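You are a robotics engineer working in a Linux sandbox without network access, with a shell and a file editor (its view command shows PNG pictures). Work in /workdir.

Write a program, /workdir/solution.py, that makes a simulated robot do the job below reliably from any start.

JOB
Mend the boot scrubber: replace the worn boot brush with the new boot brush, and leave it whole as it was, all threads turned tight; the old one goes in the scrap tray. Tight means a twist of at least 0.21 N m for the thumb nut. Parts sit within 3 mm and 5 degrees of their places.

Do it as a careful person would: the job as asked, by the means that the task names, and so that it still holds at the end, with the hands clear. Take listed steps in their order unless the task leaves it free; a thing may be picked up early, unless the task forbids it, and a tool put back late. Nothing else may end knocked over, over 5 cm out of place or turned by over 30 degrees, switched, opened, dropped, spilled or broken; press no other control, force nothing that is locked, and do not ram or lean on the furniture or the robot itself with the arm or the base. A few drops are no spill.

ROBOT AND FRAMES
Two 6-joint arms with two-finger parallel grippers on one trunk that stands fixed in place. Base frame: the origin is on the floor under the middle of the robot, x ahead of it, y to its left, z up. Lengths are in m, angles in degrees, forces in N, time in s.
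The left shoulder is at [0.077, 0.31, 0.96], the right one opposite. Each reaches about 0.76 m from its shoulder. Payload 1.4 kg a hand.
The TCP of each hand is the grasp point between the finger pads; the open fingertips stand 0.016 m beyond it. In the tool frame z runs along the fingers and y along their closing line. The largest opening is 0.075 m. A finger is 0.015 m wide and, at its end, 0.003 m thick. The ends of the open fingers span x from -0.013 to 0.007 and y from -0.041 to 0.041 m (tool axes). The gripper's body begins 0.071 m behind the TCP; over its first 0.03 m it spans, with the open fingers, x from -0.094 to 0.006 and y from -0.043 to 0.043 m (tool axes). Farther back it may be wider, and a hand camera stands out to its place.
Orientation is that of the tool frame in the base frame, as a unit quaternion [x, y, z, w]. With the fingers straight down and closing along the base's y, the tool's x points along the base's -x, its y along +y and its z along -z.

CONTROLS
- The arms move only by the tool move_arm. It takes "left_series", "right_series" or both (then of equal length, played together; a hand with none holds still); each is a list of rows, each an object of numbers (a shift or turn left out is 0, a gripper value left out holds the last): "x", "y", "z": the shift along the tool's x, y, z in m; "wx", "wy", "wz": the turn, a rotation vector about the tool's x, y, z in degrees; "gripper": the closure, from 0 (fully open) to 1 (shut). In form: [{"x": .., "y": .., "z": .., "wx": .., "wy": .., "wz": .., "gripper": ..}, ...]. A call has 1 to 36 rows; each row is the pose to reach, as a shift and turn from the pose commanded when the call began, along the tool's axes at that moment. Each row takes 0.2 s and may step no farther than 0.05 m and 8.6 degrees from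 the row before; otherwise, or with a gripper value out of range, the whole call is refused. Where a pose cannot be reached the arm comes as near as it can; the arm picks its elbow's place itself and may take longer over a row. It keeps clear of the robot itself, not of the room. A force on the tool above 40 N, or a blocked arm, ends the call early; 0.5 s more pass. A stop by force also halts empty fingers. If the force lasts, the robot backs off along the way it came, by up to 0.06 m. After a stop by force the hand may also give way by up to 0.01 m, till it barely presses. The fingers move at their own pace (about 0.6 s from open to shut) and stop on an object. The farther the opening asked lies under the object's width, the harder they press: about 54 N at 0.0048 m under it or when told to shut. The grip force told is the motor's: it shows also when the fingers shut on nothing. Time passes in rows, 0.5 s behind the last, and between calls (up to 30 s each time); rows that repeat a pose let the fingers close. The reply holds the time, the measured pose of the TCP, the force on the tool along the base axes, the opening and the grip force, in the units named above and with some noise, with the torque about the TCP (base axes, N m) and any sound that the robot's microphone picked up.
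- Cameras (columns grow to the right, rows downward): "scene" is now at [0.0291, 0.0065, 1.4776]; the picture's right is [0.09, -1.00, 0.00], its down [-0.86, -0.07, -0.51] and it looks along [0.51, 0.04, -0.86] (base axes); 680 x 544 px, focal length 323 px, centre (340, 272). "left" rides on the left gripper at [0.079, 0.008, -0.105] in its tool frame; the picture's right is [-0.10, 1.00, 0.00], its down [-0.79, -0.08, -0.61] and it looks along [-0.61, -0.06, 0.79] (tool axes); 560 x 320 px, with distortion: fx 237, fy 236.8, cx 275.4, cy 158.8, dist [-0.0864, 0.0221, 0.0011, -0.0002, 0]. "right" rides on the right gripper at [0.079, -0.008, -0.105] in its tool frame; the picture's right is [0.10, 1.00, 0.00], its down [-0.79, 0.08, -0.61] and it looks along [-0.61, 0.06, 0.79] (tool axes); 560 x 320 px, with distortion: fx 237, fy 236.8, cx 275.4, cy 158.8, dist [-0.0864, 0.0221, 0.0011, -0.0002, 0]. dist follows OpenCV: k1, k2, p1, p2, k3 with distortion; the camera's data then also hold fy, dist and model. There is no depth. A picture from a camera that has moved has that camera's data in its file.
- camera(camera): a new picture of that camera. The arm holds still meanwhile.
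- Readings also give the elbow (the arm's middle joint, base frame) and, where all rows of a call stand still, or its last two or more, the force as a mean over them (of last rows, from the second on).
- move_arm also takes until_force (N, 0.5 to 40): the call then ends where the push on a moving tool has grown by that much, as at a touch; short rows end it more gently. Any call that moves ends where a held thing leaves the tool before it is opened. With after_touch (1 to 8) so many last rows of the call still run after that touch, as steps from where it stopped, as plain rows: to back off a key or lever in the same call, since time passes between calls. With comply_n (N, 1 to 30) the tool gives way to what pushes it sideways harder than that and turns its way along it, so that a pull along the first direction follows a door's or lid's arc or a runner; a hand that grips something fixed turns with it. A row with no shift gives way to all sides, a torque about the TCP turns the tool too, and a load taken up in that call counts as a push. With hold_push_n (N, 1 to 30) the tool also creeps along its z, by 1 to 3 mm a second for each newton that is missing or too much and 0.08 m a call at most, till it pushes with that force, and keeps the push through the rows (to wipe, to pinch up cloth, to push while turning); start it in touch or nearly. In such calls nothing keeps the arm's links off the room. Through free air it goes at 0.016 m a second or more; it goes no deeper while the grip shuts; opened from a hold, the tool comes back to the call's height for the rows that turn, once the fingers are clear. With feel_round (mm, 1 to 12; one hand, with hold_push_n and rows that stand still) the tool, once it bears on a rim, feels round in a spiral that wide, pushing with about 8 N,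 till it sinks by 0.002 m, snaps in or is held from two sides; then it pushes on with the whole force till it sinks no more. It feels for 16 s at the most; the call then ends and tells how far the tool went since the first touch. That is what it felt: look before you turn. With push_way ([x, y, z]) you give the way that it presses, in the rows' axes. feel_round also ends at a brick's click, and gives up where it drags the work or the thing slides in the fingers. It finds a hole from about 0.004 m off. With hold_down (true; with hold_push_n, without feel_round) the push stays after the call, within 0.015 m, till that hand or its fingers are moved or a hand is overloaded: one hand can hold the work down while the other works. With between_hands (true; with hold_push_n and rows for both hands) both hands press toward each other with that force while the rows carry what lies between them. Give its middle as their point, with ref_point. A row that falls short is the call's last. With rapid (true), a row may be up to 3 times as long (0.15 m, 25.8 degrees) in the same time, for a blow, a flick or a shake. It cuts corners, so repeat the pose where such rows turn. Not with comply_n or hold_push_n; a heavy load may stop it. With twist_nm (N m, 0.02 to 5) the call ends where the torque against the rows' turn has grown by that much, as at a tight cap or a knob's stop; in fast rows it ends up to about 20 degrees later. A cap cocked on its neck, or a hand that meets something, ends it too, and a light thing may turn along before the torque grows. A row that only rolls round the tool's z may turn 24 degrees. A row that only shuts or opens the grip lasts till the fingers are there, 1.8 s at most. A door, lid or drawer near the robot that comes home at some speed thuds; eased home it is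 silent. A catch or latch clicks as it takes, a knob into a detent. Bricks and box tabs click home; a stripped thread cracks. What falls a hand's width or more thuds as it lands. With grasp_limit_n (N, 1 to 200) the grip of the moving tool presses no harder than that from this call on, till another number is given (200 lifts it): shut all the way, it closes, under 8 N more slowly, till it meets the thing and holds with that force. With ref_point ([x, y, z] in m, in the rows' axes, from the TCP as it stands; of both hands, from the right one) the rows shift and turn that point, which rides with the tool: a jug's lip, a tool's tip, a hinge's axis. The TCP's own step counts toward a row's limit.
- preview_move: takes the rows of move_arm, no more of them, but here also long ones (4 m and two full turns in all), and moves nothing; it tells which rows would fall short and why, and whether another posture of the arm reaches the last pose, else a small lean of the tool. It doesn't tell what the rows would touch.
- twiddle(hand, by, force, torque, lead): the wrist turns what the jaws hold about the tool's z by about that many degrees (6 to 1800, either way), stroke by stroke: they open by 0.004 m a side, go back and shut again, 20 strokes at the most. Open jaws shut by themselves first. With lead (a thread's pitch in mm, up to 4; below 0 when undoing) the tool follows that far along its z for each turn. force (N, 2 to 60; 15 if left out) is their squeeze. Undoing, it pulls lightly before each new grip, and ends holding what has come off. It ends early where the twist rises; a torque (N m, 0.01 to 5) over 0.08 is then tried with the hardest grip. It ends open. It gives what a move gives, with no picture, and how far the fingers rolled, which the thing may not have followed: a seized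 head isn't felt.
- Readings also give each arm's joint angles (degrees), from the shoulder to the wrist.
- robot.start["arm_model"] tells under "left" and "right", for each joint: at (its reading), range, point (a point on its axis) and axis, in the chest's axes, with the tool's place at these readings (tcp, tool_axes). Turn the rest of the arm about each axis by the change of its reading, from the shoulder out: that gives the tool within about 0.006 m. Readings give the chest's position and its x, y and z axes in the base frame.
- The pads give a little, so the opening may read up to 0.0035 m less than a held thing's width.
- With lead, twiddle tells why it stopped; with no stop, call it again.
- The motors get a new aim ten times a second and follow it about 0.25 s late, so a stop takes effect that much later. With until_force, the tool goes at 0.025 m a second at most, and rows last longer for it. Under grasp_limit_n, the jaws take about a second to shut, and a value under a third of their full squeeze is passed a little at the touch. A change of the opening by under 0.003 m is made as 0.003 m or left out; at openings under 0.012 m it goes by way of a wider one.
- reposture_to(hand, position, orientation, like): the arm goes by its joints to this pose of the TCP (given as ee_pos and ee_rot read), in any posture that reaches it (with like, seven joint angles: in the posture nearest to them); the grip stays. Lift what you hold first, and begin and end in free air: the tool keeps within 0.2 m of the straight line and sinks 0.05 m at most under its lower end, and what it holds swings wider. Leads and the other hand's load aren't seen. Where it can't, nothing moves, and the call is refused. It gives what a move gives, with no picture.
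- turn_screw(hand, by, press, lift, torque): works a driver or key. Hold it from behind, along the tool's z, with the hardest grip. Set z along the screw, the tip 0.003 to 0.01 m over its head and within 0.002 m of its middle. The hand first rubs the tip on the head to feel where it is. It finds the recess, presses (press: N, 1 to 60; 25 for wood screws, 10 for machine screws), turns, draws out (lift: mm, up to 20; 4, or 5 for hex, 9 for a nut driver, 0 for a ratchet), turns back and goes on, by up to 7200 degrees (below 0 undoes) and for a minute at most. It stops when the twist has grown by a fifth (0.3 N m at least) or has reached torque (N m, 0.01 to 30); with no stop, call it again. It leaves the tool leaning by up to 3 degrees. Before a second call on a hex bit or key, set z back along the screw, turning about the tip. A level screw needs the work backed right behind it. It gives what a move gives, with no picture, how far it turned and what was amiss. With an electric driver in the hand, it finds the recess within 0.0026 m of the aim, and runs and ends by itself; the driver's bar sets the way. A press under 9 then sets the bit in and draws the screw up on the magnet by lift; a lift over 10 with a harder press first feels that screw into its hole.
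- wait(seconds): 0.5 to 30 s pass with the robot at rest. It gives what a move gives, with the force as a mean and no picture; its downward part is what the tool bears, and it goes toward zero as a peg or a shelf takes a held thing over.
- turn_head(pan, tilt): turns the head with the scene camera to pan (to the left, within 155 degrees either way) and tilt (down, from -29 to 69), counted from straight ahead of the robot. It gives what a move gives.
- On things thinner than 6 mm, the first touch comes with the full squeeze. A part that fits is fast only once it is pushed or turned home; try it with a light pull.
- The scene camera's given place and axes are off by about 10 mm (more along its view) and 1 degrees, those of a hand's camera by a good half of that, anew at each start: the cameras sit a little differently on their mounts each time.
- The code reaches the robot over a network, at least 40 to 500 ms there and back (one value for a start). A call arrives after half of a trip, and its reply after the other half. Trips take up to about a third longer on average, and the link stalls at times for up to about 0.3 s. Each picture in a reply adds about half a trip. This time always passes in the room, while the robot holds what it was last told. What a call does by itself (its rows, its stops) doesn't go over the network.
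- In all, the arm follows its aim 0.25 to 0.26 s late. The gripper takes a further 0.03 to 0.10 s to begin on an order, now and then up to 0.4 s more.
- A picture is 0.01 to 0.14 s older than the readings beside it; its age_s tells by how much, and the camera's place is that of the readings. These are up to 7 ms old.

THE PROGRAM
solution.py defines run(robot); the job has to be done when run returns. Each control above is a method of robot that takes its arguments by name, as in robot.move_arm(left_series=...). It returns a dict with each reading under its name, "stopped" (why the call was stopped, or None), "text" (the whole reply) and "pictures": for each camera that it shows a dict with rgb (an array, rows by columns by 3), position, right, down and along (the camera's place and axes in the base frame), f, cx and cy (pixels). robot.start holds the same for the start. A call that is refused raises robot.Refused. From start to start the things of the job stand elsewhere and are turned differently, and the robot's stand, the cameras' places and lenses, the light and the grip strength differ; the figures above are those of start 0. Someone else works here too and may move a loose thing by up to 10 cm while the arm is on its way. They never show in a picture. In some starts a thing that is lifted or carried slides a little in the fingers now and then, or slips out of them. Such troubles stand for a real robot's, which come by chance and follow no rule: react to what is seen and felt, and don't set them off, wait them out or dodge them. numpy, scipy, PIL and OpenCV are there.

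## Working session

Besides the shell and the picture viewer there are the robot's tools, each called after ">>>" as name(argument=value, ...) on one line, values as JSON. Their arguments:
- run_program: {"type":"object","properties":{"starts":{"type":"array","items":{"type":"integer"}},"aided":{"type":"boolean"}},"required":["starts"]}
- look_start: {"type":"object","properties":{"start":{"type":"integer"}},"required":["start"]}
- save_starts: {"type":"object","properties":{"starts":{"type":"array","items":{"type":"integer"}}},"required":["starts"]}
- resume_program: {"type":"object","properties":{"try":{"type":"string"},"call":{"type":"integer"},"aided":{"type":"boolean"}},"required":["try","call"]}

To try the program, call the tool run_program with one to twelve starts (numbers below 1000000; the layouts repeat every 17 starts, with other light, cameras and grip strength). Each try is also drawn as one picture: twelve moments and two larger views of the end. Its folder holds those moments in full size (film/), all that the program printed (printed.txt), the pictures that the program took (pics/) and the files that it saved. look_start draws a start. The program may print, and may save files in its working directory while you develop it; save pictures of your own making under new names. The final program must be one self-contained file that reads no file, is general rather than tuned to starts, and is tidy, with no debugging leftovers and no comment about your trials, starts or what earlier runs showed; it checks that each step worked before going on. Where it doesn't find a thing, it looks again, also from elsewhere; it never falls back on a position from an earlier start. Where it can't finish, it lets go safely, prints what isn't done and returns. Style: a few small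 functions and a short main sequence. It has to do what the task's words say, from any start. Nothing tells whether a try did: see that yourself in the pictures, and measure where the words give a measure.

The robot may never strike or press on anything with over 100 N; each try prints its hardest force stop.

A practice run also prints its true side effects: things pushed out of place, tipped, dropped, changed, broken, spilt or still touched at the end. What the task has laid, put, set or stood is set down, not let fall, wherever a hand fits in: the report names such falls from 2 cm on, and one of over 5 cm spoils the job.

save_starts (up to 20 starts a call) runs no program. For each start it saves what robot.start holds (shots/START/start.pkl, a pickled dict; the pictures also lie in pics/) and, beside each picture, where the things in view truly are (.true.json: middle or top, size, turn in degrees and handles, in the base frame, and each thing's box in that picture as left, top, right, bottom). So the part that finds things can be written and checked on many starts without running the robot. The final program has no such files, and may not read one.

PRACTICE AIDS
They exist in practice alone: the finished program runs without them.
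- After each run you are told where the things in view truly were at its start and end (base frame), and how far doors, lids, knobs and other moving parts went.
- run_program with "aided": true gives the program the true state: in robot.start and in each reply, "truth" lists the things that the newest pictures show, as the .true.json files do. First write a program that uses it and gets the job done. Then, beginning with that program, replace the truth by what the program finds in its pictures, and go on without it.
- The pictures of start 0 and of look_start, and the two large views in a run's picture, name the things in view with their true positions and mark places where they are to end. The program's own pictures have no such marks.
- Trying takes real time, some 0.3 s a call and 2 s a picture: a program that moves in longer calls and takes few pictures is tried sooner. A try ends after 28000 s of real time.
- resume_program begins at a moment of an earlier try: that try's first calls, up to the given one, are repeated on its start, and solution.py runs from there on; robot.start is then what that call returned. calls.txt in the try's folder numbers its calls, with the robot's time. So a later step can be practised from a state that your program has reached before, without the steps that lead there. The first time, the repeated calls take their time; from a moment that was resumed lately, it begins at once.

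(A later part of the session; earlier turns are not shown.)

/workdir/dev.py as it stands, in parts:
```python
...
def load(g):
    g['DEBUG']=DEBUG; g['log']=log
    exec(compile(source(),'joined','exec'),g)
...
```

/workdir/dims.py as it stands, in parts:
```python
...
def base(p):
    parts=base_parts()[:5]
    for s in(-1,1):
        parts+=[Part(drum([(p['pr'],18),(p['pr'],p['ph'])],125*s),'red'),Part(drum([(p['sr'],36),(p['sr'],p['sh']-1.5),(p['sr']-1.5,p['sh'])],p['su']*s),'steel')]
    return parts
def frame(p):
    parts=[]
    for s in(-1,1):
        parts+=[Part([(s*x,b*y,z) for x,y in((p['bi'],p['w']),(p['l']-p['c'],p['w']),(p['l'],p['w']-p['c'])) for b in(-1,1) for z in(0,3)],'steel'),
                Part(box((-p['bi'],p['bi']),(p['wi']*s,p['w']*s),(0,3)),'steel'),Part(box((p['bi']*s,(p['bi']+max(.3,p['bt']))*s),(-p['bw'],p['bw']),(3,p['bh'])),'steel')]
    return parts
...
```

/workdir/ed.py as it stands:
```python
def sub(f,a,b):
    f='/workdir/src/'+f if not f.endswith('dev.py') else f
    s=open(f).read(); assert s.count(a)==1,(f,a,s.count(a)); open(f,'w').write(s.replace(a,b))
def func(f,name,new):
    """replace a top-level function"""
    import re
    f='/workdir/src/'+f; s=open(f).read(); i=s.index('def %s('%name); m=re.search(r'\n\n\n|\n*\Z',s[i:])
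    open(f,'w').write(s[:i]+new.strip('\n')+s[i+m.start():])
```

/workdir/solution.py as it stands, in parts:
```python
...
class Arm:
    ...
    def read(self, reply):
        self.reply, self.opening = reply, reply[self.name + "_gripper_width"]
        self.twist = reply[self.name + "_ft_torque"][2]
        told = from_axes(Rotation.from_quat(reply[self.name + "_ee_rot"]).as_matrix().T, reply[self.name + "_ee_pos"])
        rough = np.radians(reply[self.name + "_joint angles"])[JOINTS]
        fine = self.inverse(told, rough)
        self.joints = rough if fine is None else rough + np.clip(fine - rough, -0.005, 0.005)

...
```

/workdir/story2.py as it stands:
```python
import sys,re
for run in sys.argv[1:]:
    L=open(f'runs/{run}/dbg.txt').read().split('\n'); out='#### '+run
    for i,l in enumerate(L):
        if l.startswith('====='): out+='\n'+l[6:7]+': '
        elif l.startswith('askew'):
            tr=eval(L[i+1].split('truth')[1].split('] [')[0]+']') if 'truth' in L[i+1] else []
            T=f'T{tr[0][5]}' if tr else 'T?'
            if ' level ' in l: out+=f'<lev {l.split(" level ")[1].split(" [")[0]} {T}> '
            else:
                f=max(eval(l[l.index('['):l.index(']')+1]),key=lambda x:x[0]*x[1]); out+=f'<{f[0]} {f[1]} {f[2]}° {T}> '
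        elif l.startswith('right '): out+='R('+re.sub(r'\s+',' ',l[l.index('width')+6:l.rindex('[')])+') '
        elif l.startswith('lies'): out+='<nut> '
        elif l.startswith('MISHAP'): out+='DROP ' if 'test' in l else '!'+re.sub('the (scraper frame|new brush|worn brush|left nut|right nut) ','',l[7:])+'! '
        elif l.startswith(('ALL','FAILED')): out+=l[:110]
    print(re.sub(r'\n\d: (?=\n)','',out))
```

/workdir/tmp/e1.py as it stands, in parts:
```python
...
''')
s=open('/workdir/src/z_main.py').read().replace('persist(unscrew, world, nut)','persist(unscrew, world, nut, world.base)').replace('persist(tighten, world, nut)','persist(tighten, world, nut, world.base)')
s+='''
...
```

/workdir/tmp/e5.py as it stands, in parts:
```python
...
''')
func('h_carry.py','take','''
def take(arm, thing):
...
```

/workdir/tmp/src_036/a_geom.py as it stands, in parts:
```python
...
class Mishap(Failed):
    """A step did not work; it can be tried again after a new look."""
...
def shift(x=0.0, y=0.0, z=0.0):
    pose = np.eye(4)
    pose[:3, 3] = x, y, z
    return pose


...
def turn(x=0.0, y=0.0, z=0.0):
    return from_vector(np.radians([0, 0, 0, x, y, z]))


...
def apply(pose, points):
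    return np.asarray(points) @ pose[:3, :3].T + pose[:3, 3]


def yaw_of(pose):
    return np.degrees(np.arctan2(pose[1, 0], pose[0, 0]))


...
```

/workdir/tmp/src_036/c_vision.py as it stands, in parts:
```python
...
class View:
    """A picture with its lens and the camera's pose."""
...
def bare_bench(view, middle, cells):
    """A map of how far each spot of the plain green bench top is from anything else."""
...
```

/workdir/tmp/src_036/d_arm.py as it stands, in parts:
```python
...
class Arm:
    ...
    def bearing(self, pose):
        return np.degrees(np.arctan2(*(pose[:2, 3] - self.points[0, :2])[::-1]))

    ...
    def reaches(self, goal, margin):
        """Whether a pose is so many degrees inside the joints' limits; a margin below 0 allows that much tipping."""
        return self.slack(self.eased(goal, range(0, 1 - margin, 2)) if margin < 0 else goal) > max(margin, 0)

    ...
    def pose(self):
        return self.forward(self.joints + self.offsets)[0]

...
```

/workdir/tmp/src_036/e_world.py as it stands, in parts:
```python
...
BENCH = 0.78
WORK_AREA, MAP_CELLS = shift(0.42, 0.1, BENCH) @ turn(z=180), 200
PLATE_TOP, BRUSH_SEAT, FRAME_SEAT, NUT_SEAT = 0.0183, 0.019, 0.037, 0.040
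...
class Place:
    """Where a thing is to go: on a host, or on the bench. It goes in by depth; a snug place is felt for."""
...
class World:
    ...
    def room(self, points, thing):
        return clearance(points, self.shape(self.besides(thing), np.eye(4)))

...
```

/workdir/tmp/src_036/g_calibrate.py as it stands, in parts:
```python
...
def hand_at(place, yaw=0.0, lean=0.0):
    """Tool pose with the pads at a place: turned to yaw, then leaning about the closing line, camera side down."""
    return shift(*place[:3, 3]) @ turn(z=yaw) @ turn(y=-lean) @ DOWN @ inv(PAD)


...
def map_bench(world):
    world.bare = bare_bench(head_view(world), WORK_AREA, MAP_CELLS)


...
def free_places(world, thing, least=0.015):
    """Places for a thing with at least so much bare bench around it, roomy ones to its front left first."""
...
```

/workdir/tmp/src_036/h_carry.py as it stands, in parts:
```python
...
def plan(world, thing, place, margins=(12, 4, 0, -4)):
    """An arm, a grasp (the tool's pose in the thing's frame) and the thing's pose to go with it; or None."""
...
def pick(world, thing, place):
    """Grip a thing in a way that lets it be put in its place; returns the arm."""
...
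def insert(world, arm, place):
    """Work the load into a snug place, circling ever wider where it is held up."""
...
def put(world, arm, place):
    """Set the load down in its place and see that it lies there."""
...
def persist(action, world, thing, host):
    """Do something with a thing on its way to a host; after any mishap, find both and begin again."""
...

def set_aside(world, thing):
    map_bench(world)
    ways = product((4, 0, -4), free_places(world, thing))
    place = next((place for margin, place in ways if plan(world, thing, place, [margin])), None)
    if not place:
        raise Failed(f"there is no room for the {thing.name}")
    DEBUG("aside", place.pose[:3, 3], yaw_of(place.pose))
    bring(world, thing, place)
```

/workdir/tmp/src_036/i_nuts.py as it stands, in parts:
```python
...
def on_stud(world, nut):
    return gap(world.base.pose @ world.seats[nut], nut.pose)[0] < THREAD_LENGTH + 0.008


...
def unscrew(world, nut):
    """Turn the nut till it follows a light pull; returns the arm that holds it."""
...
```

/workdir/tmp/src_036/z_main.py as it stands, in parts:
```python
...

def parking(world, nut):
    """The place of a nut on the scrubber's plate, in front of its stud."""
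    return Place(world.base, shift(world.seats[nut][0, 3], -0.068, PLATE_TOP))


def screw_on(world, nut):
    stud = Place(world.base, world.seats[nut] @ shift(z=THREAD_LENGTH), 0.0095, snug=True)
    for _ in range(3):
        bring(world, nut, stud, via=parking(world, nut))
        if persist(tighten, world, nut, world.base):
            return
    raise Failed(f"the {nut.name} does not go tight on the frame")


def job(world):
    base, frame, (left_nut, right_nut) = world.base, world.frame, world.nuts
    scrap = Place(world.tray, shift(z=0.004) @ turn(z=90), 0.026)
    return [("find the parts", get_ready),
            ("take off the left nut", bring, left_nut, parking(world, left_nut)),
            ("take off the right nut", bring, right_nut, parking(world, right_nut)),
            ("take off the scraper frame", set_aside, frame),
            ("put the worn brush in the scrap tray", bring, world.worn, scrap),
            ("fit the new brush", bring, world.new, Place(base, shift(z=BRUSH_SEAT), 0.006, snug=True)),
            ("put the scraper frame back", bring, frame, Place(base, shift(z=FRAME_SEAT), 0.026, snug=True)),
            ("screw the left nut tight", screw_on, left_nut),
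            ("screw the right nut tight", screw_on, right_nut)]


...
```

View /workdir/tmp/m.png

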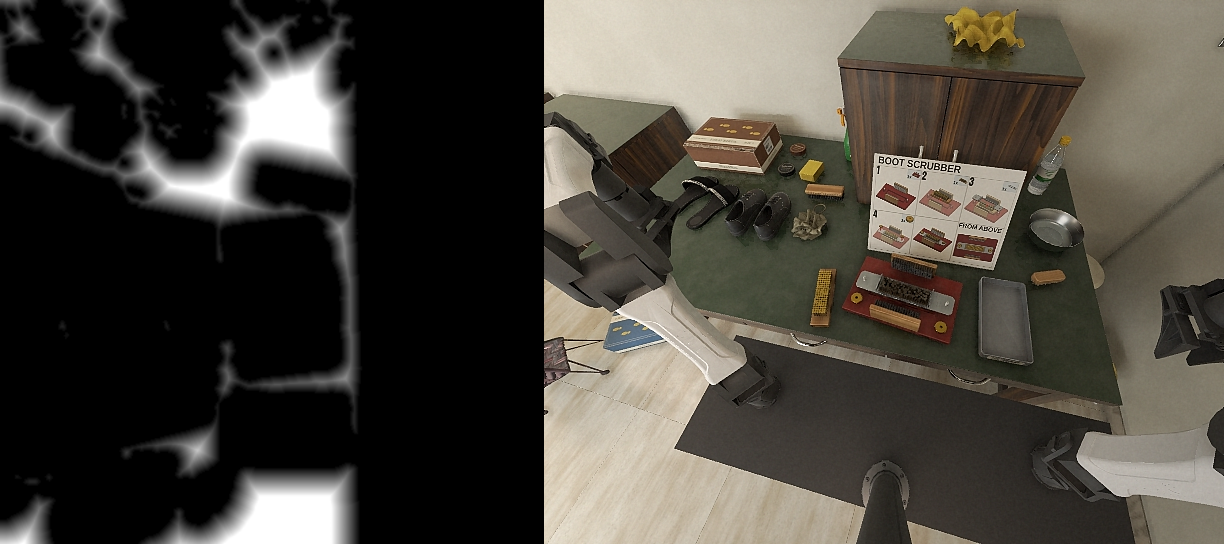

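```bash
cd /workdir && python - <<'E'
from ed import *
func('h_carry.py','bring','''
def stopover(world, thing, place, vias):
    """One of these places, or a free one, to which an arm can take the thing and from which an arm can take it on."""
    moved = copy(thing)
    for via in (*vias, *free_places(world, thing)):
        moved.pose = via.pose
        if plan(world, moved, place, (4, 0)) and plan(world, thing, via):
            return via
    raise Mishap(f"neither arm can bring the {thing.name} to its place")


def bring(world, thing, place, *vias):
    """Move a thing to its place, by way of another if neither arm reaches all the way."""
    def move(*_):
        if thing in world.nuts and on_stud(world, thing):
            return put(world, unscrew(world, thing), place)
        if not plan(world, thing, place):
            via = stopover(world, thing, place, vias)
            DEBUG("via", via.pose[:3, 3] * 1000)
            put(world, pick(world, thing, via), via)
        return put(world, pick(world, thing, place), place)

    persist(move, world, thing, place.host)
''')
func('h_carry.py','set_aside','''
def set_aside(world, thing):
    """Move a thing to a free part of the bench, unless it has come to lie on one."""
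    def move(*_):
        if thing.pose[2, 3] < BENCH + 0.008 and world.room(apply(thing.pose, thing.skin), thing) > 0.025:
            return None
        map_bench(world)
        for margin, place in product((4, 0, -4), free_places(world, thing)):
            if plan(world, thing, place, [margin]):
                DEBUG("aside", place.pose[:3, 3], yaw_of(place.pose))
                return put(world, pick(world, thing, place), place)
        raise Mishap(f"there is no room for the {thing.name}")

    persist(move, world, thing, None)
''')
sub('z_main.py','via=parking(world, nut)','parking(world, nut)')
sub('z_main.py','''    scrap = Place(world.tray, shift(z=0.004) @ turn(z=90), 0.026)
''','''    scrap = Place(world.tray, shift(z=0.004) @ turn(z=90), 0.026)
    pocket = Place(base, shift(z=BRUSH_SEAT), 0.006, snug=True)
''')
sub('z_main.py','world.worn, scrap)','world.worn, scrap, pocket)')
sub('z_main.py','world.new, Place(base, shift(z=BRUSH_SEAT), 0.006, snug=True))','world.new, pocket)')
E
cat > tmp/via.py <<'E'
import sys; sys.path.insert(0,'/workdir')
from off import *
import time,glob
def DEBUG(*a): pass
import off; off.DEBUG=DEBUG
rng=np.random.default_rng(0)
for i in map(int,sys.argv[1:]):
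    S=pickle.load(open(glob.glob('runs/01[56]_start%d/S.pkl'%(i+17))[0],'rb')); v=View(S['scene']); T={t['name']:t for t in S['truth']}
    class R: start=pickle.load(open('shots/%d/start.pkl'%i,'rb'))
    w=World(R)
    for t,k in((w.base,'scrubber base'),(w.tray,'scrap tray'),(w.new,'new boot brush')): w.move(t,shift(*T[k]['centre'][:2],.78)@turn(z=T[k]['yaw']))
    J=job(w); w.bare=bare_bench(v,WORK_AREA,200)
    for n in w.nuts: n.pose=w.base.pose@shift(w.seats[n][0,3],-.068,PLATE_TOP)
    P=list(free_places(w,w.frame)); p=next(p for p in P if plan(w,w.frame,p)); w.frame.pose=p.pose; w.frame.host=None
    out=[]
    for thing,step in((w.worn,4),(w.new,5),(w.frame,6)):
        thing.host=None; thing.pose=shift(-5); P=[p for p in free_places(w,thing) if any(a.reaches(hand_at(p.pose,a.bearing(p.pose),20),4) for a in w.arms)]; s=''
        for k in rng.choice(len(P),5):
            thing.pose=P[k].pose
            if plan(w,thing,J[step][3]): s+='.'; continue
            t=time.time()
            try: via=stopover(w,thing,J[step][3],J[step][4:]); s+='p' if via.host else 'v'
            except Mishap: s+='X%s'%(thing.pose[:2,3]*1000).round()
            s+='(%.0fs)'%(time.time()-t)
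        thing.pose=J[step][3].pose; out.append(s)
    print(i,*out,sep=' | ',flush=True)
E
(timeout 560 python tmp/via.py 0 2 4 6 8 10 12 14 16 > tmp/v0.txt 2>&1 & timeout 560 python tmp/via.py 1 3 5 7 9 11 13 15 > tmp/v1.txt 2>&1; wait); cat tmp/v0.txt tmp/v1.txt | cut -c1-200
```

```text
0 | p(0s)p(0s)... | ..... | .....
2 | ..... | ..... | v(0s)..v(0s)v(1s)
4 | p(1s)..p(1s)p(1s) | ..... | .....
6 | p(0s).... | ..... | .v(8s)..v(4s)
8 | ..... | ..... | ...v(0s).
10 | ..... | ..... | ..v(2s)..
12 | p(0s).p(0s)p(0s). | ..... | .....
14 | p(0s).... | ..... | ....v(4s)
16 | p(2s)p(0s)p(1s)p(0s)p(1s) | v(15s).... | .....
1 | ..... | ..... | .....
3 | ..... | ..... | ...v(0s)v(0s)
5 | ..... | ..... | .....
7 | ..... | ..... | .....
9 | ..... | ..... | .....
11 | p(3s)p(0s)p(3s)p(2s)p(0s) | ..v(6s).. | v(6s)v(7s)v(7s)v(6s)v(7s)
13 | ..... | ..... | .....
15 | p(6s)..p(5s)p(6s) | ..... | X[ 597. -488.](46s).X[ 525. -461.](43s)..
```

```bash
cd /workdir && python - <<'E'
s=open('story2.py').read()
s=s.replace("""f=max(eval(l[l.index('['):l.index(']')+1]),key=lambda x:x[0]*x[1]); out+=f'<{f[0]} {f[1]} {f[2]}° {T}> '""","""f=eval(l[l.index('['):l.index(']')+1])[0]; out+=f'<{f[0]} {f[1]}° {T}> '""")
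s=s.replace("""        elif l.startswith('lies')""","""        elif l.startswith('via'): out+='VIA '
        elif l.startswith('lies')""")
open('story2.py','w').write(s)
E
cp tmp/drop_big.py solution.py
```

```text
(no output)
```

>>> run_program(starts=[1,2,3,5,6,7,9,10,12,14], aided=true)

```text
start 1: the program ran to its end; ended at 1216 s after 581 calls; force stops 0; side effects: none; picture: runs/037_start1/film.png
truly, at the start (base frame, m): scrubber base middle [0.304, 0.086, 0.819], turned -95.0 degrees; new boot brush middle [0.388, 0.396, 0.802], turned 9.0 degrees; scraper frame middle [0.304, 0.086, 0.828], turned -95.0 degrees; thumb nut middle [0.314, 0.211, 0.828], turned -95.0 degrees; thumb nut middle [0.293, -0.039, 0.828], turned -95.0 degrees; worn boot brush middle [0.304, 0.086, 0.818], turned -95.0 degrees; scrap top [0.353, -0.177, 0.784], turned -87.0 degrees; sole brush middle [0.5, -0.33, 0.797], turned -70.0 degrees; scrap tray middle [0.353, -0.177, 0.795], turned -87.0 degrees; steel water bowl middle [0.68, -0.355, 0.813], turned -90.0 degrees; scrubber leaflet middle [0.599, 0.058, 0.913], turned -90.0 degrees; olive duster middle [0.556, 0.484, 0.793], its own corners [[0.618, 0.546, 0.781], [0.499, 0.525, 0.782], [0.499, 0.455, 0.782], [0.62, 0.449, 0.782]], 36% lying open; left small cupboard door middle [0.724, 0.209, 1.002], turned to 0.0 degrees (shut 0.0, open 112.0); right small cupboard door middle [0.724, -0.069, 1.002], turned to 0.0 degrees (shut 0.0, open 112.0)
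truly, at the end (base frame, m): scrubber base middle [0.304, 0.086, 0.819], turned -94.0 degrees; new boot brush middle [0.305, 0.086, 0.821], turned -94.0 degrees; scraper frame middle [0.395, 0.66, 0.791], turned -88.0 degrees; thumb nut middle [0.227, 0.219, 0.807], turned -147.0 degrees; thumb nut middle [0.231, -0.034, 0.807], turned -156.0 degrees; worn boot brush middle [0.329, -0.182, 0.803], turned -169.0 degrees; scrap top [0.329, -0.179, 0.784], turned -79.0 degrees; sole brush middle [0.5, -0.33, 0.797], turned -70.0 degrees; scrap tray middle [0.329, -0.179, 0.795], turned -79.0 degrees; olive duster middle [0.556, 0.484, 0.793], its own corners [[0.618, 0.546, 0.781], [0.499, 0.525, 0.782], [0.499, 0.455, 0.782], [0.62, 0.449, 0.782]], 36% lying open; school shoe middle [0.571, 0.625, 0.815], turned 4.0 degrees
truly, parts that move: left small cupboard door turns from 0 (shut) to 112 (open) degrees: 0 at the start, 0 to 0 on the way, -0 at the end; right small cupboard door turns from 0 (shut) to 112 (open) degrees: 0 at the start, 0 to 0 on the way, 0 at the end; right bench drawer slides from 0 (shut) to 330 (open) mm: 0 at the start, 0 to 0 on the way, 0 at the end; middle bench drawer slides from 0 (shut) to 330 (open) mm: 0 at the start, 0 to 0 on the way, 0 at the end
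Trying again: dropped for the test.
Trying again: the left hand met something.
Trying again: the scraper frame is not in the fingers.
Trying again: dropped for the test.
Trying again: the worn brush met something.
Trying again: dropped for the test.
Trying again: the new brush met something.
Trying again: neither arm can bring the scraper frame to its place.
Trying again: neither arm can bring the scraper frame to its place.
Trying again: neither arm can bring the scraper frame to its place.
Trying again: neither arm can bring the scraper frame to its place.
Trying again: neither arm can bring the scraper frame to its place.
Trying again: neither arm can bring the scraper frame to its place.
Trying again: neither arm can bring the scraper frame to its place.
Trying again: neither arm can bring the scraper frame to its place.
Trying again: neither arm can bring the scraper frame to its place.
Trying again: neither arm can bring the scraper frame to its place.
FAILED put the scraper frame back the scraper frame is not in its place

start 2: the program ran to its end; ended at 942 s after 568 calls; force stops 0; side effects: none; picture: runs/037_start2/film.png
truly, at the start (base frame, m): scrubber base middle [0.399, 0.114, 0.819], turned -91.0 degrees; new boot brush middle [0.426, 0.403, 0.802], turned 35.0 degrees; scraper frame middle [0.399, 0.114, 0.828], turned -91.0 degrees; thumb nut middle [0.402, 0.239, 0.828], turned -91.0 degrees; thumb nut middle [0.396, -0.011, 0.828], turned -91.0 degrees; worn boot brush middle [0.399, 0.114, 0.818], turned -91.0 degrees; scrap top [0.37, -0.197, 0.784], turned -84.0 degrees; scrap tray middle [0.37, -0.197, 0.795], turned -84.0 degrees; sole brush middle [0.55, -0.33, 0.797], turned -70.0 degrees; right bench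 drawer middle [0.406, -0.137, 0.662], slid to 0.0 (shut 0.0, open 0.33); steel water bowl middle [0.73, -0.355, 0.813], turned -90.0 degrees; scrubber leaflet middle [0.645, 0.079, 0.913], turned -88.0 degrees; middle bench drawer middle [0.406, 0.37, 0.662], slid to 0.0 (shut 0.0, open 0.33); olive duster middle [0.606, 0.484, 0.793], its own corners [[0.668, 0.546, 0.781], [0.549, 0.525, 0.782], [0.549, 0.455, 0.782], [0.67, 0.449, 0.782]], 36% lying open
truly, at the end (base frame, m): scrubber base middle [0.399, 0.114, 0.819], turned -91.0 degrees; new boot brush middle [0.399, 0.115, 0.821], turned -91.0 degrees; scraper frame middle [0.4, 0.115, 0.828], turned -91.0 degrees; thumb nut middle [0.334, 0.24, 0.807], turned -107.0 degrees; thumb nut middle [0.327, -0.007, 0.807], turned -10.0 degrees; worn boot brush middle [0.375, -0.198, 0.803], turned -174.0 degrees; scrap top [0.37, -0.197, 0.784], turned -84.0 degrees; scrap tray middle [0.37, -0.197, 0.795], turned -84.0 degrees; sole brush middle [0.55, -0.33, 0.797], turned -70.0 degrees; middle bench drawer middle [0.406, 0.37, 0.662], slid to 0.0 (shut 0.0, open 0.33); olive duster middle [0.606, 0.484, 0.793], its own corners [[0.668, 0.546, 0.781], [0.549, 0.525, 0.782], [0.549, 0.455, 0.782], [0.67, 0.449, 0.782]], 36% lying open
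truly, parts that move: right bench drawer slides from 0 (shut) to 330 (open) mm: 0 at the start, 0 to 0 on the way, 0 at the end; middle bench drawer slides from 0 (shut) to 330 (open) mm: 0 at the start, 0 to 0 on the way, 0 at the end; left small cupboard door turns from 0 (shut) to 112 (open) degrees: 0 at the start, 0 to 0 on the way, 0 at the end; right small cupboard door turns from 0 (shut) to 112 (open) degrees: 0 at the start, 0 to 0 on the way, 0 at the end; left bench drawer slides from 0 (shut) to 330 (open) mm: 0 at the start, 0 to 0 on the way, 0 at the end
Trying again: dropped for the test.
Trying again: dropped for the test.
Trying again: dropped for the test.
Trying again: dropped for the test.

start 3: the program ran to its end; ended at 1383 s after 770 calls; force stops 0; side effects: none; picture: runs/037_start3/film.png
truly, at the start (base frame, m): scrubber base middle [0.452, 0.017, 0.819], turned -87.0 degrees; new boot brush middle [0.511, 0.273, 0.802], turned 10.0 degrees; scraper frame middle [0.452, 0.017, 0.828], turned -87.0 degrees; thumb nut middle [0.444, 0.142, 0.828], turned -87.0 degrees; thumb nut middle [0.459, -0.108, 0.828], turned -87.0 degrees; worn boot brush middle [0.452, 0.017, 0.818], turned -87.0 degrees; scrap top [0.432, -0.292, 0.784], turned -89.0 degrees; scrap tray middle [0.432, -0.292, 0.795], turned -89.0 degrees; right bench drawer middle [0.456, -0.237, 0.662], slid to 0.0 (shut 0.0, open 0.33); scrubber leaflet middle [0.69, -0.092, 0.913], turned -87.0 degrees; middle bench drawer middle [0.456, 0.27, 0.662], slid to 0.0 (shut 0.0, open 0.33)
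truly, at the end (base frame, m): scrubber base middle [0.451, 0.017, 0.819], turned -86.0 degrees; new boot brush middle [0.452, 0.017, 0.821], turned 94.0 degrees; scraper frame middle [0.452, 0.016, 0.828], turned -86.0 degrees; thumb nut middle [0.359, 0.129, 0.807], turned -135.0 degrees; thumb nut middle [0.39, -0.109, 0.807], turned -46.0 degrees; worn boot brush middle [0.432, -0.294, 0.803], turned 0.0 degrees; scrap top [0.432, -0.292, 0.784], turned -89.0 degrees; scrap tray middle [0.432, -0.292, 0.795], turned -89.0 degrees; sole brush middle [0.6, -0.43, 0.797], turned -70.0 degrees
truly, parts that move: right bench drawer slides from 0 (shut) to 330 (open) mm: 0 at the start, 0 to 0 on the way, 0 at the end; middle bench drawer slides from 0 (shut) to 330 (open) mm: 0 at the start, 0 to 0 on the way, 0 at the end; left bench drawer slides from 0 (shut) to 330 (open) mm: 0 at the start, 0 to 0 on the way, 0 at the end; left small cupboard door turns from 0 (shut) to 112 (open) degrees: 0 at the start, 0 to 0 on the way, 0 at the end; right small cupboard door turns from 0 (shut) to 112 (open) degrees: 0 at the start, 0 to 0 on the way, 0 at the end
Trying again: the right nut is not in the fingers.
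Trying again: dropped for the test.
Trying again: dropped for the test.
Trying again: dropped for the test.
Trying again: dropped for the test.
Trying again: the scraper frame does not come free.
Trying again: the scraper frame is not in the fingers.
Trying again: the scraper frame is not in the fingers.
Trying again: the scraper frame is not in the fingers.
Trying again: the scraper frame is not in the fingers.
Trying again: the scraper frame is not in the fingers.
Trying again: the left hand met something.

start 5: the program ran to its end; ended at 668 s after 253 calls; force stops 0; side effects: none; picture: runs/037_start5/film.png
truly, at the start (base frame, m): scrubber base middle [0.428, 0.099, 0.819], turned -100.0 degrees; new boot brush middle [0.454, 0.406, 0.802], turned 123.0 degrees; scraper frame middle [0.428, 0.099, 0.828], turned -100.0 degrees; thumb nut middle [0.449, 0.222, 0.828], turned -100.0 degrees; thumb nut middle [0.407, -0.024, 0.828], turned -100.0 degrees; worn boot brush middle [0.428, 0.099, 0.818], turned -100.0 degrees; scrap top [0.457, -0.183, 0.784], turned -89.0 degrees; scrap tray middle [0.457, -0.183, 0.795], turned -89.0 degrees; middle bench drawer middle [0.456, 0.37, 0.662], slid to 0.0 (shut 0.0, open 0.33); right bench drawer middle [0.456, -0.137, 0.662], slid to 0.0 (shut 0.0, open 0.33); scrubber leaflet middle [0.684, 0.122, 0.913], turned -92.0 degrees
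truly, at the end (base frame, m): scrubber base middle [0.428, 0.099, 0.819], turned -100.0 degrees; new boot brush middle [0.454, 0.406, 0.802], turned 123.0 degrees; scraper frame middle [0.401, 0.218, 0.836], turned -98.0 degrees; thumb nut middle [0.383, 0.232, 0.807], turned -134.0 degrees; thumb nut middle [0.338, -0.011, 0.807], turned -22.0 degrees; worn boot brush middle [0.428, 0.099, 0.818], turned -100.0 degrees; scrap top [0.457, -0.183, 0.784], turned -89.0 degrees; scrap tray middle [0.457, -0.183, 0.795], turned -89.0 degrees; sole brush middle [0.6, -0.33, 0.797], turned -70.0 degrees; middle bench drawer middle [0.456, 0.37, 0.662], slid to 0.0 (shut 0.0, open 0.33)
truly, parts that move: middle bench drawer slides from 0 (shut) to 330 (open) mm: 0 at the start, 0 to 0 on the way, 0 at the end; right bench drawer slides from 0 (shut) to 330 (open) mm: 0 at the start, 0 to 0 on the way, 0 at the end; left small cupboard door turns from 0 (shut) to 112 (open) degrees: 0 at the start, 0 to 0 on the way, 0 at the end; right small cupboard door turns from 0 (shut) to 112 (open) degrees: 0 at the start, 0 to 0 on the way, 0 at the end
Trying again: dropped for the test.
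FAILED take off the scraper frame the scraper frame is nowhere to be seen

start 6: the program ran to its end; ended at 1118 s after 603 calls; force stops 0; side effects: none; picture: runs/037_start6/film.png
truly, at the start (base frame, m): scrubber base middle [0.396, 0.043, 0.819], turned -97.0 degrees; new boot brush middle [0.345, 0.279, 0.802], turned -168.0 degrees; scraper frame middle [0.396, 0.043, 0.828], turned -97.0 degrees; thumb nut middle [0.411, 0.167, 0.828], turned -97.0 degrees; thumb nut middle [0.381, -0.081, 0.828], turned -97.0 degrees; worn boot brush middle [0.396, 0.043, 0.818], turned -97.0 degrees; scrap top [0.387, -0.246, 0.784], turned -89.0 degrees; scrap tray middle [0.387, -0.246, 0.795], turned -89.0 degrees; right bench drawer middle [0.406, -0.187, 0.662], slid to 0.0 (shut 0.0, open 0.33); scrubber leaflet middle [0.649, -0.012, 0.913], turned -89.0 degrees; middle bench drawer middle [0.406, 0.32, 0.662], slid to 0.0 (shut 0.0, open 0.33)
truly, at the end (base frame, m): scrubber base middle [0.396, 0.043, 0.819], turned -97.0 degrees; new boot brush middle [0.396, 0.043, 0.821], turned 83.0 degrees; scraper frame middle [0.396, 0.042, 0.828], turned -97.0 degrees; thumb nut middle [0.344, 0.175, 0.807], turned -117.0 degrees; thumb nut middle [0.312, -0.072, 0.807], turned -176.0 degrees; worn boot brush middle [0.395, -0.247, 0.803], turned -179.0 degrees; scrap top [0.387, -0.246, 0.784], turned -89.0 degrees; scrap tray middle [0.387, -0.246, 0.795], turned -89.0 degrees; sole brush middle [0.55, -0.38, 0.797], turned -70.0 degrees; middle bench drawer middle [0.406, 0.32, 0.662], slid to 0.0 (shut 0.0, open 0.33); olive duster middle [0.606, 0.434, 0.793], its own corners [[0.668, 0.496, 0.781], [0.549, 0.475, 0.782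], [0.549, 0.405, 0.782], [0.67, 0.398, 0.782]], 36% lying open; school shoe middle [0.621, 0.575, 0.815], turned 4.0 degrees
truly, parts that move: right bench drawer slides from 0 (shut) to 330 (open) mm: 0 at the start, 0 to 0 on the way, 0 at the end; middle bench drawer slides from 0 (shut) to 330 (open) mm: 0 at the start, 0 to 0 on the way, 0 at the end; left small cupboard door turns from 0 (shut) to 112 (open) degrees: 0 at the start, 0 to 0 on the way, 0 at the end; left bench drawer slides from 0 (shut) to 330 (open) mm: 0 at the start, 0 to 0 on the way, 0 at the end; right small cupboard door turns from 0 (shut) to 112 (open) degrees: 0 at the start, 0 to 0 on the way, 0 at the end
Trying again: dropped for the test.
Trying again: dropped for the test.
Trying again: the worn brush lies where no hand can grip it.
Trying again: dropped for the test.
Trying again: the new brush is not in the fingers.
Trying again: the new brush has moved.
Trying again: dropped for the test.

start 7: the program ran to its end; ended at 1221 s after 582 calls; force stops 0; side effects: none; picture: runs/037_start7/film.png
truly, at the start (base frame, m): scrubber base middle [0.452, 0.057, 0.819], turned -84.0 degrees; new boot brush middle [0.506, 0.345, 0.802], turned 76.0 degrees; scraper frame middle [0.452, 0.057, 0.828], turned -84.0 degrees; thumb nut middle [0.438, 0.181, 0.828], turned -84.0 degrees; thumb nut middle [0.465, -0.068, 0.828], turned -84.0 degrees; worn boot brush middle [0.452, 0.057, 0.818], turned -84.0 degrees; scrap top [0.415, -0.213, 0.784], turned -88.0 degrees; scrap tray middle [0.415, -0.213, 0.795], turned -88.0 degrees; middle bench drawer middle [0.456, 0.37, 0.662], slid to 0.0 (shut 0.0, open 0.33); right bench drawer middle [0.456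, -0.137, 0.662], slid to 0.0 (shut 0.0, open 0.33); scrubber leaflet middle [0.685, -0.027, 0.913], turned -90.0 degrees
truly, at the end (base frame, m): scrubber base middle [0.452, 0.057, 0.819], turned -84.0 degrees; new boot brush middle [0.452, 0.056, 0.821], turned -84.0 degrees; scraper frame middle [0.452, 0.057, 0.828], turned -84.0 degrees; thumb nut middle [0.37, 0.173, 0.807], turned -121.0 degrees; thumb nut middle [0.394, -0.072, 0.807], turned -144.0 degrees; worn boot brush middle [0.416, -0.214, 0.803], turned -178.0 degrees; scrap top [0.415, -0.213, 0.784], turned -88.0 degrees; scrap tray middle [0.415, -0.213, 0.795], turned -88.0 degrees; middle bench drawer middle [0.456, 0.37, 0.662], slid to 0.0 (shut 0.0, open 0.33); sole brush middle [0.6, -0.33, 0.797], turned -70.0 degrees
truly, parts that move: middle bench drawer slides from 0 (shut) to 330 (open) mm: 0 at the start, 0 to 0 on the way, 0 at the end; right bench drawer slides from 0 (shut) to 330 (open) mm: 0 at the start, 0 to 0 on the way, 0 at the end; left small cupboard door turns from 0 (shut) to 112 (open) degrees: 0 at the start, 0 to 0 on the way, 0 at the end; right small cupboard door turns from 0 (shut) to 112 (open) degrees: 0 at the start, 0 to 0 on the way, 0 at the end; left bench drawer slides from 0 (shut) to 330 (open) mm: 0 at the start, 0 to 0 on the way, 0 at the end
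Trying again: dropped for the test.
Trying again: dropped for the test.
Trying again: the worn brush is not in the fingers.
Trying again: dropped for the test.
Trying again: the scraper frame is not in the fingers.
Trying again: dropped for the test.

start 9: the program ran to its end; ended at 987 s after 520 calls; force stops 0; side effects: none; picture: runs/037_start9/film.png
truly, at the start (base frame, m): scrubber base middle [0.423, -0.039, 0.819], turned -99.0 degrees; new boot brush middle [0.487, 0.305, 0.802], turned 71.0 degrees; scraper frame middle [0.423, -0.039, 0.828], turned -99.0 degrees; thumb nut middle [0.443, 0.084, 0.828], turned -99.0 degrees; thumb nut middle [0.403, -0.163, 0.828], turned -99.0 degrees; worn boot brush middle [0.423, -0.039, 0.818], turned -99.0 degrees; scrap top [0.44, -0.295, 0.784], turned -90.0 degrees; scrap tray middle [0.44, -0.295, 0.795], turned -90.0 degrees; right bench drawer middle [0.456, -0.237, 0.662], slid to 0.0 (shut 0.0, open 0.33); scrubber leaflet middle [0.678, -0.03, 0.913], turned -91.0 degrees; middle bench drawer middle [0.456, 0.27, 0.662], slid to 0.0 (shut 0.0, open 0.33); olive duster middle [0.656, 0.384, 0.793], its own corners [[0.718, 0.446, 0.781], [0.599, 0.425, 0.782], [0.599, 0.354, 0.782], [0.72, 0.348, 0.782]], 36% lying open
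truly, at the end (base frame, m): scrubber base middle [0.423, -0.039, 0.819], turned -99.0 degrees; new boot brush middle [0.424, -0.039, 0.821], turned -99.0 degrees; scraper frame middle [0.424, -0.039, 0.828], turned -99.0 degrees; thumb nut middle [0.372, 0.095, 0.807], turned -143.0 degrees; thumb nut middle [0.335, -0.153, 0.807], turned -143.0 degrees; worn boot brush middle [0.448, -0.296, 0.803], turned 180.0 degrees; scrap top [0.44, -0.295, 0.784], turned -90.0 degrees; scrap tray middle [0.44, -0.295, 0.795], turned -90.0 degrees; sole brush middle [0.6, -0.43, 0.797], turned -70.0 degrees
truly, parts that move: right bench drawer slides from 0 (shut) to 330 (open) mm: 0 at the start, 0 to 0 on the way, 0 at the end; middle bench drawer slides from 0 (shut) to 330 (open) mm: 0 at the start, 0 to 0 on the way, 0 at the end; left bench drawer slides from 0 (shut) to 330 (open) mm: 0 at the start, 0 to 0 on the way, 0 at the end; left small cupboard door turns from 0 (shut) to 112 (open) degrees: 0 at the start, 0 to 0 on the way, 0 at the end; right small cupboard door turns from 0 (shut) to 112 (open) degrees: 0 at the start, 0 to 0 on the way, 0 at the end
Trying again: dropped for the test.
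Trying again: dropped for the test.
Trying again: dropped for the test.
Trying again: dropped for the test.

start 10: the program ran to its end; ended at 833 s after 393 calls; force stops 0; side effects: bs worn was dropped, not set down; picture: runs/037_start10/film.png
truly, at the start (base frame, m): scrubber base middle [0.368, 0.094, 0.819], turned -93.0 degrees; new boot brush middle [0.36, 0.354, 0.802], turned 12.0 degrees; scraper frame middle [0.368, 0.094, 0.828], turned -93.0 degrees; thumb nut middle [0.375, 0.218, 0.828], turned -93.0 degrees; thumb nut middle [0.361, -0.031, 0.828], turned -93.0 degrees; worn boot brush middle [0.368, 0.094, 0.818], turned -93.0 degrees; scrap top [0.365, -0.188, 0.784], turned -93.0 degrees; scrap tray middle [0.365, -0.188, 0.795], turned -93.0 degrees; middle bench drawer middle [0.406, 0.32, 0.662], slid to 0.0 (shut 0.0, open 0.33); scrubber leaflet middle [0.634, 0.021, 0.913], turned -92.0 degrees; right bench drawer middle [0.406, -0.187, 0.662], slid to 0.0 (shut 0.0, open 0.33); olive duster middle [0.606, 0.434, 0.793], its own corners [[0.668, 0.496, 0.781], [0.55, 0.475, 0.782], [0.549, 0.404, 0.782], [0.67, 0.398, 0.782]], 36% lying open
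truly, at the end (base frame, m): scrubber base middle [0.368, 0.094, 0.819], turned -93.0 degrees; new boot brush middle [0.358, 0.359, 0.802], turned 10.0 degrees; scraper frame middle [0.391, 0.516, 0.791], turned -31.0 degrees; thumb nut middle [0.307, 0.222, 0.807], turned -136.0 degrees; thumb nut middle [0.287, -0.026, 0.807], turned -10.0 degrees; worn boot brush middle [0.491, -0.809, 0.111], turned -106.0 degrees; scrap top [0.365, -0.188, 0.784], turned -93.0 degrees; scrap tray middle [0.365, -0.188, 0.795], turned -93.0 degrees; sole brush middle [0.55, -0.38, 0.797], turned -70.0 degrees; middle bench drawer middle [0.406, 0.32, 0.662], slid to 0.0 (shut 0.0, open 0.33); olive duster middle [0.606, 0.434, 0.793], its own corners [[0.668, 0.496, 0.781], [0.55, 0.475, 0.782], [0.549, 0.404, 0.782], [0.67, 0.398, 0.782]], 36% lying open; school shoe middle [0.621, 0.575, 0.815], turned 4.0 degrees
truly, parts that move: middle bench drawer slides from 0 (shut) to 330 (open) mm: 0 at the start, 0 to 0 on the way, 0 at the end; right bench drawer slides from 0 (shut) to 330 (open) mm: 0 at the start, 0 to 0 on the way, 0 at the end; left small cupboard door turns from 0 (shut) to 112 (open) degrees: 0 at the start, 0 to 0 on the way, 0 at the end; right small cupboard door turns from 0 (shut) to 112 (open) degrees: 0 at the start, 0 to 0 on the way, 0 at the end; left bench drawer slides from 0 (shut) to 330 (open) mm: 0 at the start, 0 to 0 on the way, 0 at the end
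Trying again: dropped for the test.
Trying again: dropped for the test.
Trying again: the worn brush is not in the fingers.
Trying again: the worn brush met something.
FAILED put the worn brush in the scrap tray the worn brush is nowhere to be seen

start 12: the program ran to its end; ended at 2198 s after 1079 calls; force stops 1, the hardest at 40 N; side effects: none; picture: runs/037_start12/film.png
truly, at the start (base frame, m): scrubber base middle [0.438, 0.026, 0.819], turned -99.0 degrees; new boot brush middle [0.456, 0.346, 0.802], turned 14.0 degrees; scraper frame middle [0.438, 0.026, 0.828], turned -99.0 degrees; thumb nut middle [0.458, 0.149, 0.828], turned -99.0 degrees; thumb nut middle [0.417, -0.097, 0.828], turned -99.0 degrees; worn boot brush middle [0.438, 0.026, 0.818], turned -99.0 degrees; scrap top [0.425, -0.279, 0.784], turned -92.0 degrees; scrap tray middle [0.425, -0.279, 0.795], turned -92.0 degrees; right bench drawer middle [0.456, -0.187, 0.662], slid to 0.0 (shut 0.0, open 0.33); middle bench drawer middle [0.456, 0.32, 0.662], slid to 0.0 (shut 0.0, open 0.33); scrubber leaflet middle [0.692, -0.004, 0.913], turned -91.0 degrees
truly, at the end (base frame, m): scrubber base middle [0.438, 0.026, 0.819], turned -100.0 degrees; new boot brush middle [0.438, 0.025, 0.821], turned -100.0 degrees; scraper frame middle [0.438, 0.026, 0.828], turned -100.0 degrees; thumb nut middle [0.391, 0.159, 0.807], turned -116.0 degrees; thumb nut middle [0.352, -0.086, 0.807], turned 168.0 degrees; worn boot brush middle [0.429, -0.281, 0.803], turned 178.0 degrees; scrap top [0.423, -0.28, 0.784], turned -92.0 degrees; scrap tray middle [0.423, -0.28, 0.795], turned -92.0 degrees; sole brush middle [0.6, -0.38, 0.797], turned -70.0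 degrees; middle bench drawer middle [0.456, 0.32, 0.662], slid to 0.0 (shut 0.0, open 0.33); olive duster middle [0.656, 0.434, 0.793], its own corners [[0.718, 0.496, 0.781], [0.599, 0.475, 0.782], [0.599, 0.405, 0.782], [0.72, 0.399, 0.782]], 36% lying open
truly, parts that move: right bench drawer slides from 0 (shut) to 330 (open) mm: 0 at the start, 0 to 0 on the way, 0 at the end; middle bench drawer slides from 0 (shut) to 330 (open) mm: 0 at the start, 0 to 0 on the way, 0 at the end; left small cupboard door turns from 0 (shut) to 112 (open) degrees: 0 at the start, 0 to 0 on the way, 0 at the end; right small cupboard door turns from 0 (shut) to 112 (open) degrees: 0 at the start, 0 to 0 on the way, 0 at the end; left bench drawer slides from 0 (shut) to 330 (open) mm: 0 at the start, 0 to 0 on the way, 0 at the end
Trying again: dropped for the test.
Trying again: dropped for the test.
Trying again: the worn brush lies where no hand can grip it.
Trying again: the worn brush does not lie level.
Trying again: the worn brush does not lie level.
Trying again: the right hand met something.
Trying again: the worn brush does not lie level.
Trying again: dropped for the test.
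Trying again: dropped for the test.
Trying again: the scraper frame is not in the fingers.
Trying again: the scraper frame is not in the fingers.

start 14: the program ran to its end; ended at 1183 s after 575 calls; force stops 0; side effects: none; picture: runs/037_start14/film.png
truly, at the start (base frame, m): scrubber base middle [0.333, -0.05, 0.819], turned -77.0 degrees; new boot brush middle [0.357, 0.219, 0.802], turned -3.0 degrees; scraper frame middle [0.333, -0.05, 0.828], turned -77.0 degrees; thumb nut middle [0.306, 0.072, 0.828], turned -77.0 degrees; thumb nut middle [0.361, -0.172, 0.828], turned -77.0 degrees; worn boot brush middle [0.333, -0.05, 0.818], turned -77.0 degrees; scrap top [0.363, -0.329, 0.784], turned -92.0 degrees; scrap tray middle [0.363, -0.329, 0.795], turned -92.0 degrees; scrubber leaflet middle [0.598, -0.085, 0.913], turned -89.0 degrees; right bench drawer middle [0.356, -0.287, 0.662], slid to 0.0 (shut 0.0, open 0.33); sole brush middle [0.5, -0.48, 0.797], turned -70.0 degrees; right small cupboard door middle [0.724, -0.219, 1.002], turned to 0.0 degrees (shut 0.0, open 112.0); olive duster middle [0.556, 0.334, 0.793], its own corners [[0.618, 0.396, 0.781], [0.499, 0.375, 0.782], [0.499, 0.304, 0.782], [0.62, 0.298, 0.782]], 36% lying open
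truly, at the end (base frame, m): scrubber base middle [0.333, -0.05, 0.819], turned -77.0 degrees; new boot brush middle [0.334, -0.049, 0.821], turned -77.0 degrees; scraper frame middle [0.352, 0.017, 0.83], turned -73.0 degrees; thumb nut middle [0.238, 0.057, 0.807], turned -89.0 degrees; thumb nut middle [0.292, -0.186, 0.807], turned -135.0 degrees; worn boot brush middle [0.355, -0.331, 0.803], turned 178.0 degrees; scrap top [0.363, -0.329, 0.784], turned -92.0 degrees; scrap tray middle [0.363, -0.329, 0.795], turned -92.0 degrees; sole brush middle [0.5, -0.48, 0.797], turned -70.0 degrees; school shoe middle [0.571, 0.475, 0.815], turned 4.0 degrees; olive duster middle [0.556, 0.334, 0.793], its own corners [[0.618, 0.396, 0.781], [0.499, 0.375, 0.782], [0.499, 0.304, 0.782], [0.62, 0.298, 0.782]], 36% lying open; right bench drawer middle [0.356, -0.287, 0.662], slid to 0.0 (shut 0.0, open 0.33); school shoe middle [0.569, 0.585, 0.815], turned 4.0 degrees
truly, parts that move: right bench drawer slides from 0 (shut) to 330 (open) mm: 0 at the start, 0 to 0 on the way, 0 at the end; right small cupboard door turns from 0 (shut) to 112 (open) degrees: 0 at the start, 0 to 0 on the way, 0 at the end; left small cupboard door turns from 0 (shut) to 112 (open) degrees: 0 at the start, 0 to 0 on the way, 0 at the end; left bench drawer slides from 0 (shut) to 330 (open) mm: 0 at the start, 0 to 0 on the way, 0 at the end; middle bench drawer slides from 0 (shut) to 330 (open) mm: 0 at the start, 0 to 0 on the way, 0 at the end
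Trying again: dropped for the test.
Trying again: dropped for the test.
Trying again: dropped for the test.
Trying again: the new brush does not lie in its place.
Trying again: dropped for the test.
FAILED put the scraper frame back the scraper frame is nowhere to be seen
```

```bash
cd /workdir && python story2.py $(ls runs | grep ^037 | sort -V) | sed 's/!neither arm can bring to its place! <lev[^>]*> //g' | cut -c1-700
```

```text
#### 037_start1
3: DROP <1.23 32° T31> R(0.06 [30. 0. 0.] roll 0 slants 32 0 ) !the left hand met something! <1.25 32° T31> R(0.06 [30. 0. 0.] roll 0 slants 32 0 ) <lev 0.99 0 T0> !is not in the fingers! <lev 0.98 1 T0> 
4: DROP <1.17 10° T10> R(0.036 [ 0. 0. 29.] roll 0 slants 13 10 ) !met something! <1.29 2° T2> 
5: DROP <1.03 22° T23> R(0.036 [ 0. 0. 33.] roll 0 slants 45 40 ) !met something! <lev 0.96 1 T0> 
6: !neither arm can bring to its place! FAILED 6 put the scraper frame back Failed('the scraper frame is not in its place') Traceback (most recent cal
#### 037_start2
3: DROP <1.17 48° T48> R(0.003 [ 78.4 -12. 15. ] roll 0 slants 38 10 ) <lev 0.99 0 T0> 
4: DROP <1.18 11° T13> R(0.052 [ 0. 0. 11.] roll 0 slants 9 20 ) <lev 0.99 1 T0> 
5: DROP <0.81 86° T86> R(0.018 [86. 12. 9.] roll 50 slants 21 44 ) <lev 0.99 1 T0> 
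6: DROP <1.16 17° T16> R(0.06 [30. 0. 0.] roll 0 slants 17 0 ) <lev 0.98 1 T0> ALL DONE
#### 037_start3
2: !is not in the fingers! <nut> 
3: DROP <1.26 14° T14> R(0.06 [-30. 0. 0.] roll 0 slants 14 0 ) <lev 0.98 1 T0> 
4: DROP <1.14 35° T34> R(0.036 [-30. 0. 29.] roll 0 slants 35 0 ) <lev 0.99 1 T0> VIA 
5: DROP <lev 0.96 7 T8> R(0.052 [ 0. 0. 11.] roll 0 slants 7 0 ) <lev 0.97 2 T0> 
6: DROP <1.04 22° T19> R(0.06 [-30. 0. 0.] roll 0 slants 22 0 ) !does not come free! <1.19 2° T2> !is not in the fingers! <1.2 2° T2> !is not in the fingers! <1.13 4° T2> !is not in the fingers! <0.75 3° T2> !is not in the fingers! <1.11 2° T2> !is not in the fingers! <1.17 177° T2> R(0.06 [0. 0. 0.] roll -135 slants 3 45 ) !the left hand met something! <lev 0.98 1 T0> ALL DONE
#### 037_start5
3: DROP <0.46 90° T52> <0.33 176° T52> <0.59 63° T52> <0.46 89° T52> FAILED 3 take off the scraper frame Failed('the scraper frame is nowhere to be seen') Traceback (most recent c
#### 037_start6
3: DROP <1.21 48° T48> R(0.003 [ 78.4 -12. 15. ] roll 0 slants 38 10 ) <lev 0.99 1 T0> 
4: DROP <1.05 147° T35> !lies where no hand can grip it! <1.01 38° T35> R(0.036 [-30. 0. 29.] roll 0 slants 39 10 ) <1.06 1° T0> VIA 
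5: DROP <1.16 29° T29> R(0.036 [-55. 0. 33.] roll 0 slants 29 0 ) <lev 0.98 1 T0> !is not in the fingers! <lev 0.97 0 T0> !has moved! <lev 0.97 2 T0> 
6: DROP <1.06 57° T57> R(0.003 [ 78.4 -12. 15. ] roll 0 slants 37 20 ) <lev 0.99 1 T0> ALL DONE
#### 037_start7
3: DROP <1.32 17° T17> R(0.06 [-30. 0. 0.] roll 0 slants 17 0 ) <lev 0.98 1 T0> 
4: DROP <1.09 34° T33> R(0.036 [-55. 0. 29.] roll 0 slants 34 0 ) <lev 0.94 0 T0> VIA !is not in the fingers! <0.97 17° T17> R(0.036 [ 0. 0. 29.] roll 0 slants 29 30 ) <lev 1.0 1 T0> 
5: DROP <lev 1.0 5 T6> 
6: !is not in the fingers! <lev 0.98 1 T0> DROP <1.0 1° T0> ALL DONE
#### 037_start9
3: DROP <1.3 22° T22> R(0.003 [-78.4 -12. 15. ] roll 0 slants 22 0 ) <lev 0.99 1 T0> 
4: DROP <1.2 3° T0> 
5: DROP <0.89 86° T85> R(0.043 [-30. 8.4 21.5] roll 45 slants 5 45 ) <lev 0.94 2 T0> 
6: DROP <0.76 58° T57> R(0.003 [-78.4 -12. 15. ] roll 0 slants 38 20 ) <lev 0.99 0 T0> ALL DONE
#### 037_start10
3: DROP <1.26 26° T26> R(0.06 [0. 0. 0.] roll 0 slants 39 20 ) <lev 0.98 1 T0> 
4: DROP <1.04 86° T86> R(0.039 [ 0. -8.4 19.5] roll -45 slants 4 45 ) !is not in the fingers! <1.08 122° T122> R(0.018 [-86. -12. 9.] roll -50 slants 36 44 ) !met something! <0.62 143° T179> <0.43 54° T179> <0.19 47° T179> <0.53 43° T179> FAILED 4 put the worn brush in the scrap tray Failed('the worn brush is nowhere to be seen') Traceback (most r
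#### 037_start12
3: DROP <1.29 23° T23> R(0.003 [-78.4 -12. 15. ] roll 0 slants 23 0 ) <lev 0.99 1 T0> 
4: DROP <1.25 113° T113> !lies where no hand can grip it! <1.17 113° T113> R(0.039 [ 0. 8.4 19.5] roll 70 slants 46 44 ) <0.06 129° T113> <0.23 93° T113> <0.28 1° T113> <0.8 112° T113> R(0.039 [ 0. 0. 19.5] roll 50 slants 28 44 ) <0.78 112° T113> R(0.039 [ 0. 0. 19.5] roll 50 slants 29 44 ) <0.79 111° T113> R(0.039 [ 0. 0. 19.5] roll 50 slants 28 44 ) !does not lie level! <0.77 112° T113> R(0.039 [ 0. 0. 19.5] roll 50 slants 29 44 ) <0.74 112° T113> R(0.039 [ 0. 0. 19.5] roll 50 slants 29 44 ) <0.73 112° T113> R(0.039 [ 0. 0. 19.5] roll 50 slants 29 44 ) <0.76 112° T113> R(0.039 [ 0. 0. 19.5] roll 50 slants 29 44 ) !does not lie level! <0.76 112° T113> R(0.039 [ 0. 0. 19.5] roll 50 slants 29
5: DROP <lev 0.95 1 T2> 
6: DROP <0.99 58° T57> R(0.003 [-78.4 -12. 15. ] roll 0 slants 28 30 ) <lev 0.99 2 T0> !is not in the fingers! <lev 0.99 1 T0> !is not in the fingers! <lev 0.99 1 T0> VIA ALL DONE
#### 037_start14
3: DROP <0.96 48° T48> R(0.003 [-78.4 -12. 15. ] roll 0 slants 28 20 ) <lev 0.98 1 T0> 
4: DROP <1.1 39° T38> R(0.036 [-55. 0. 29.] roll 0 slants 39 0 ) <1.08 2° T0> VIA 
5: DROP <1.03 23° T23> R(0.036 [-55. 0. 33.] roll 0 slants 25 10 ) <lev 0.97 2 T0> !does not lie in its place! <lev 0.96 2 T2> 
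6: DROP <0.28 173° T57> <0.13 58° T57> <0.61 120° T57> <0.34 66° T57> FAILED 6 put the scraper frame back Failed('the scraper frame is nowhere to be seen') Traceback (most recent c
```

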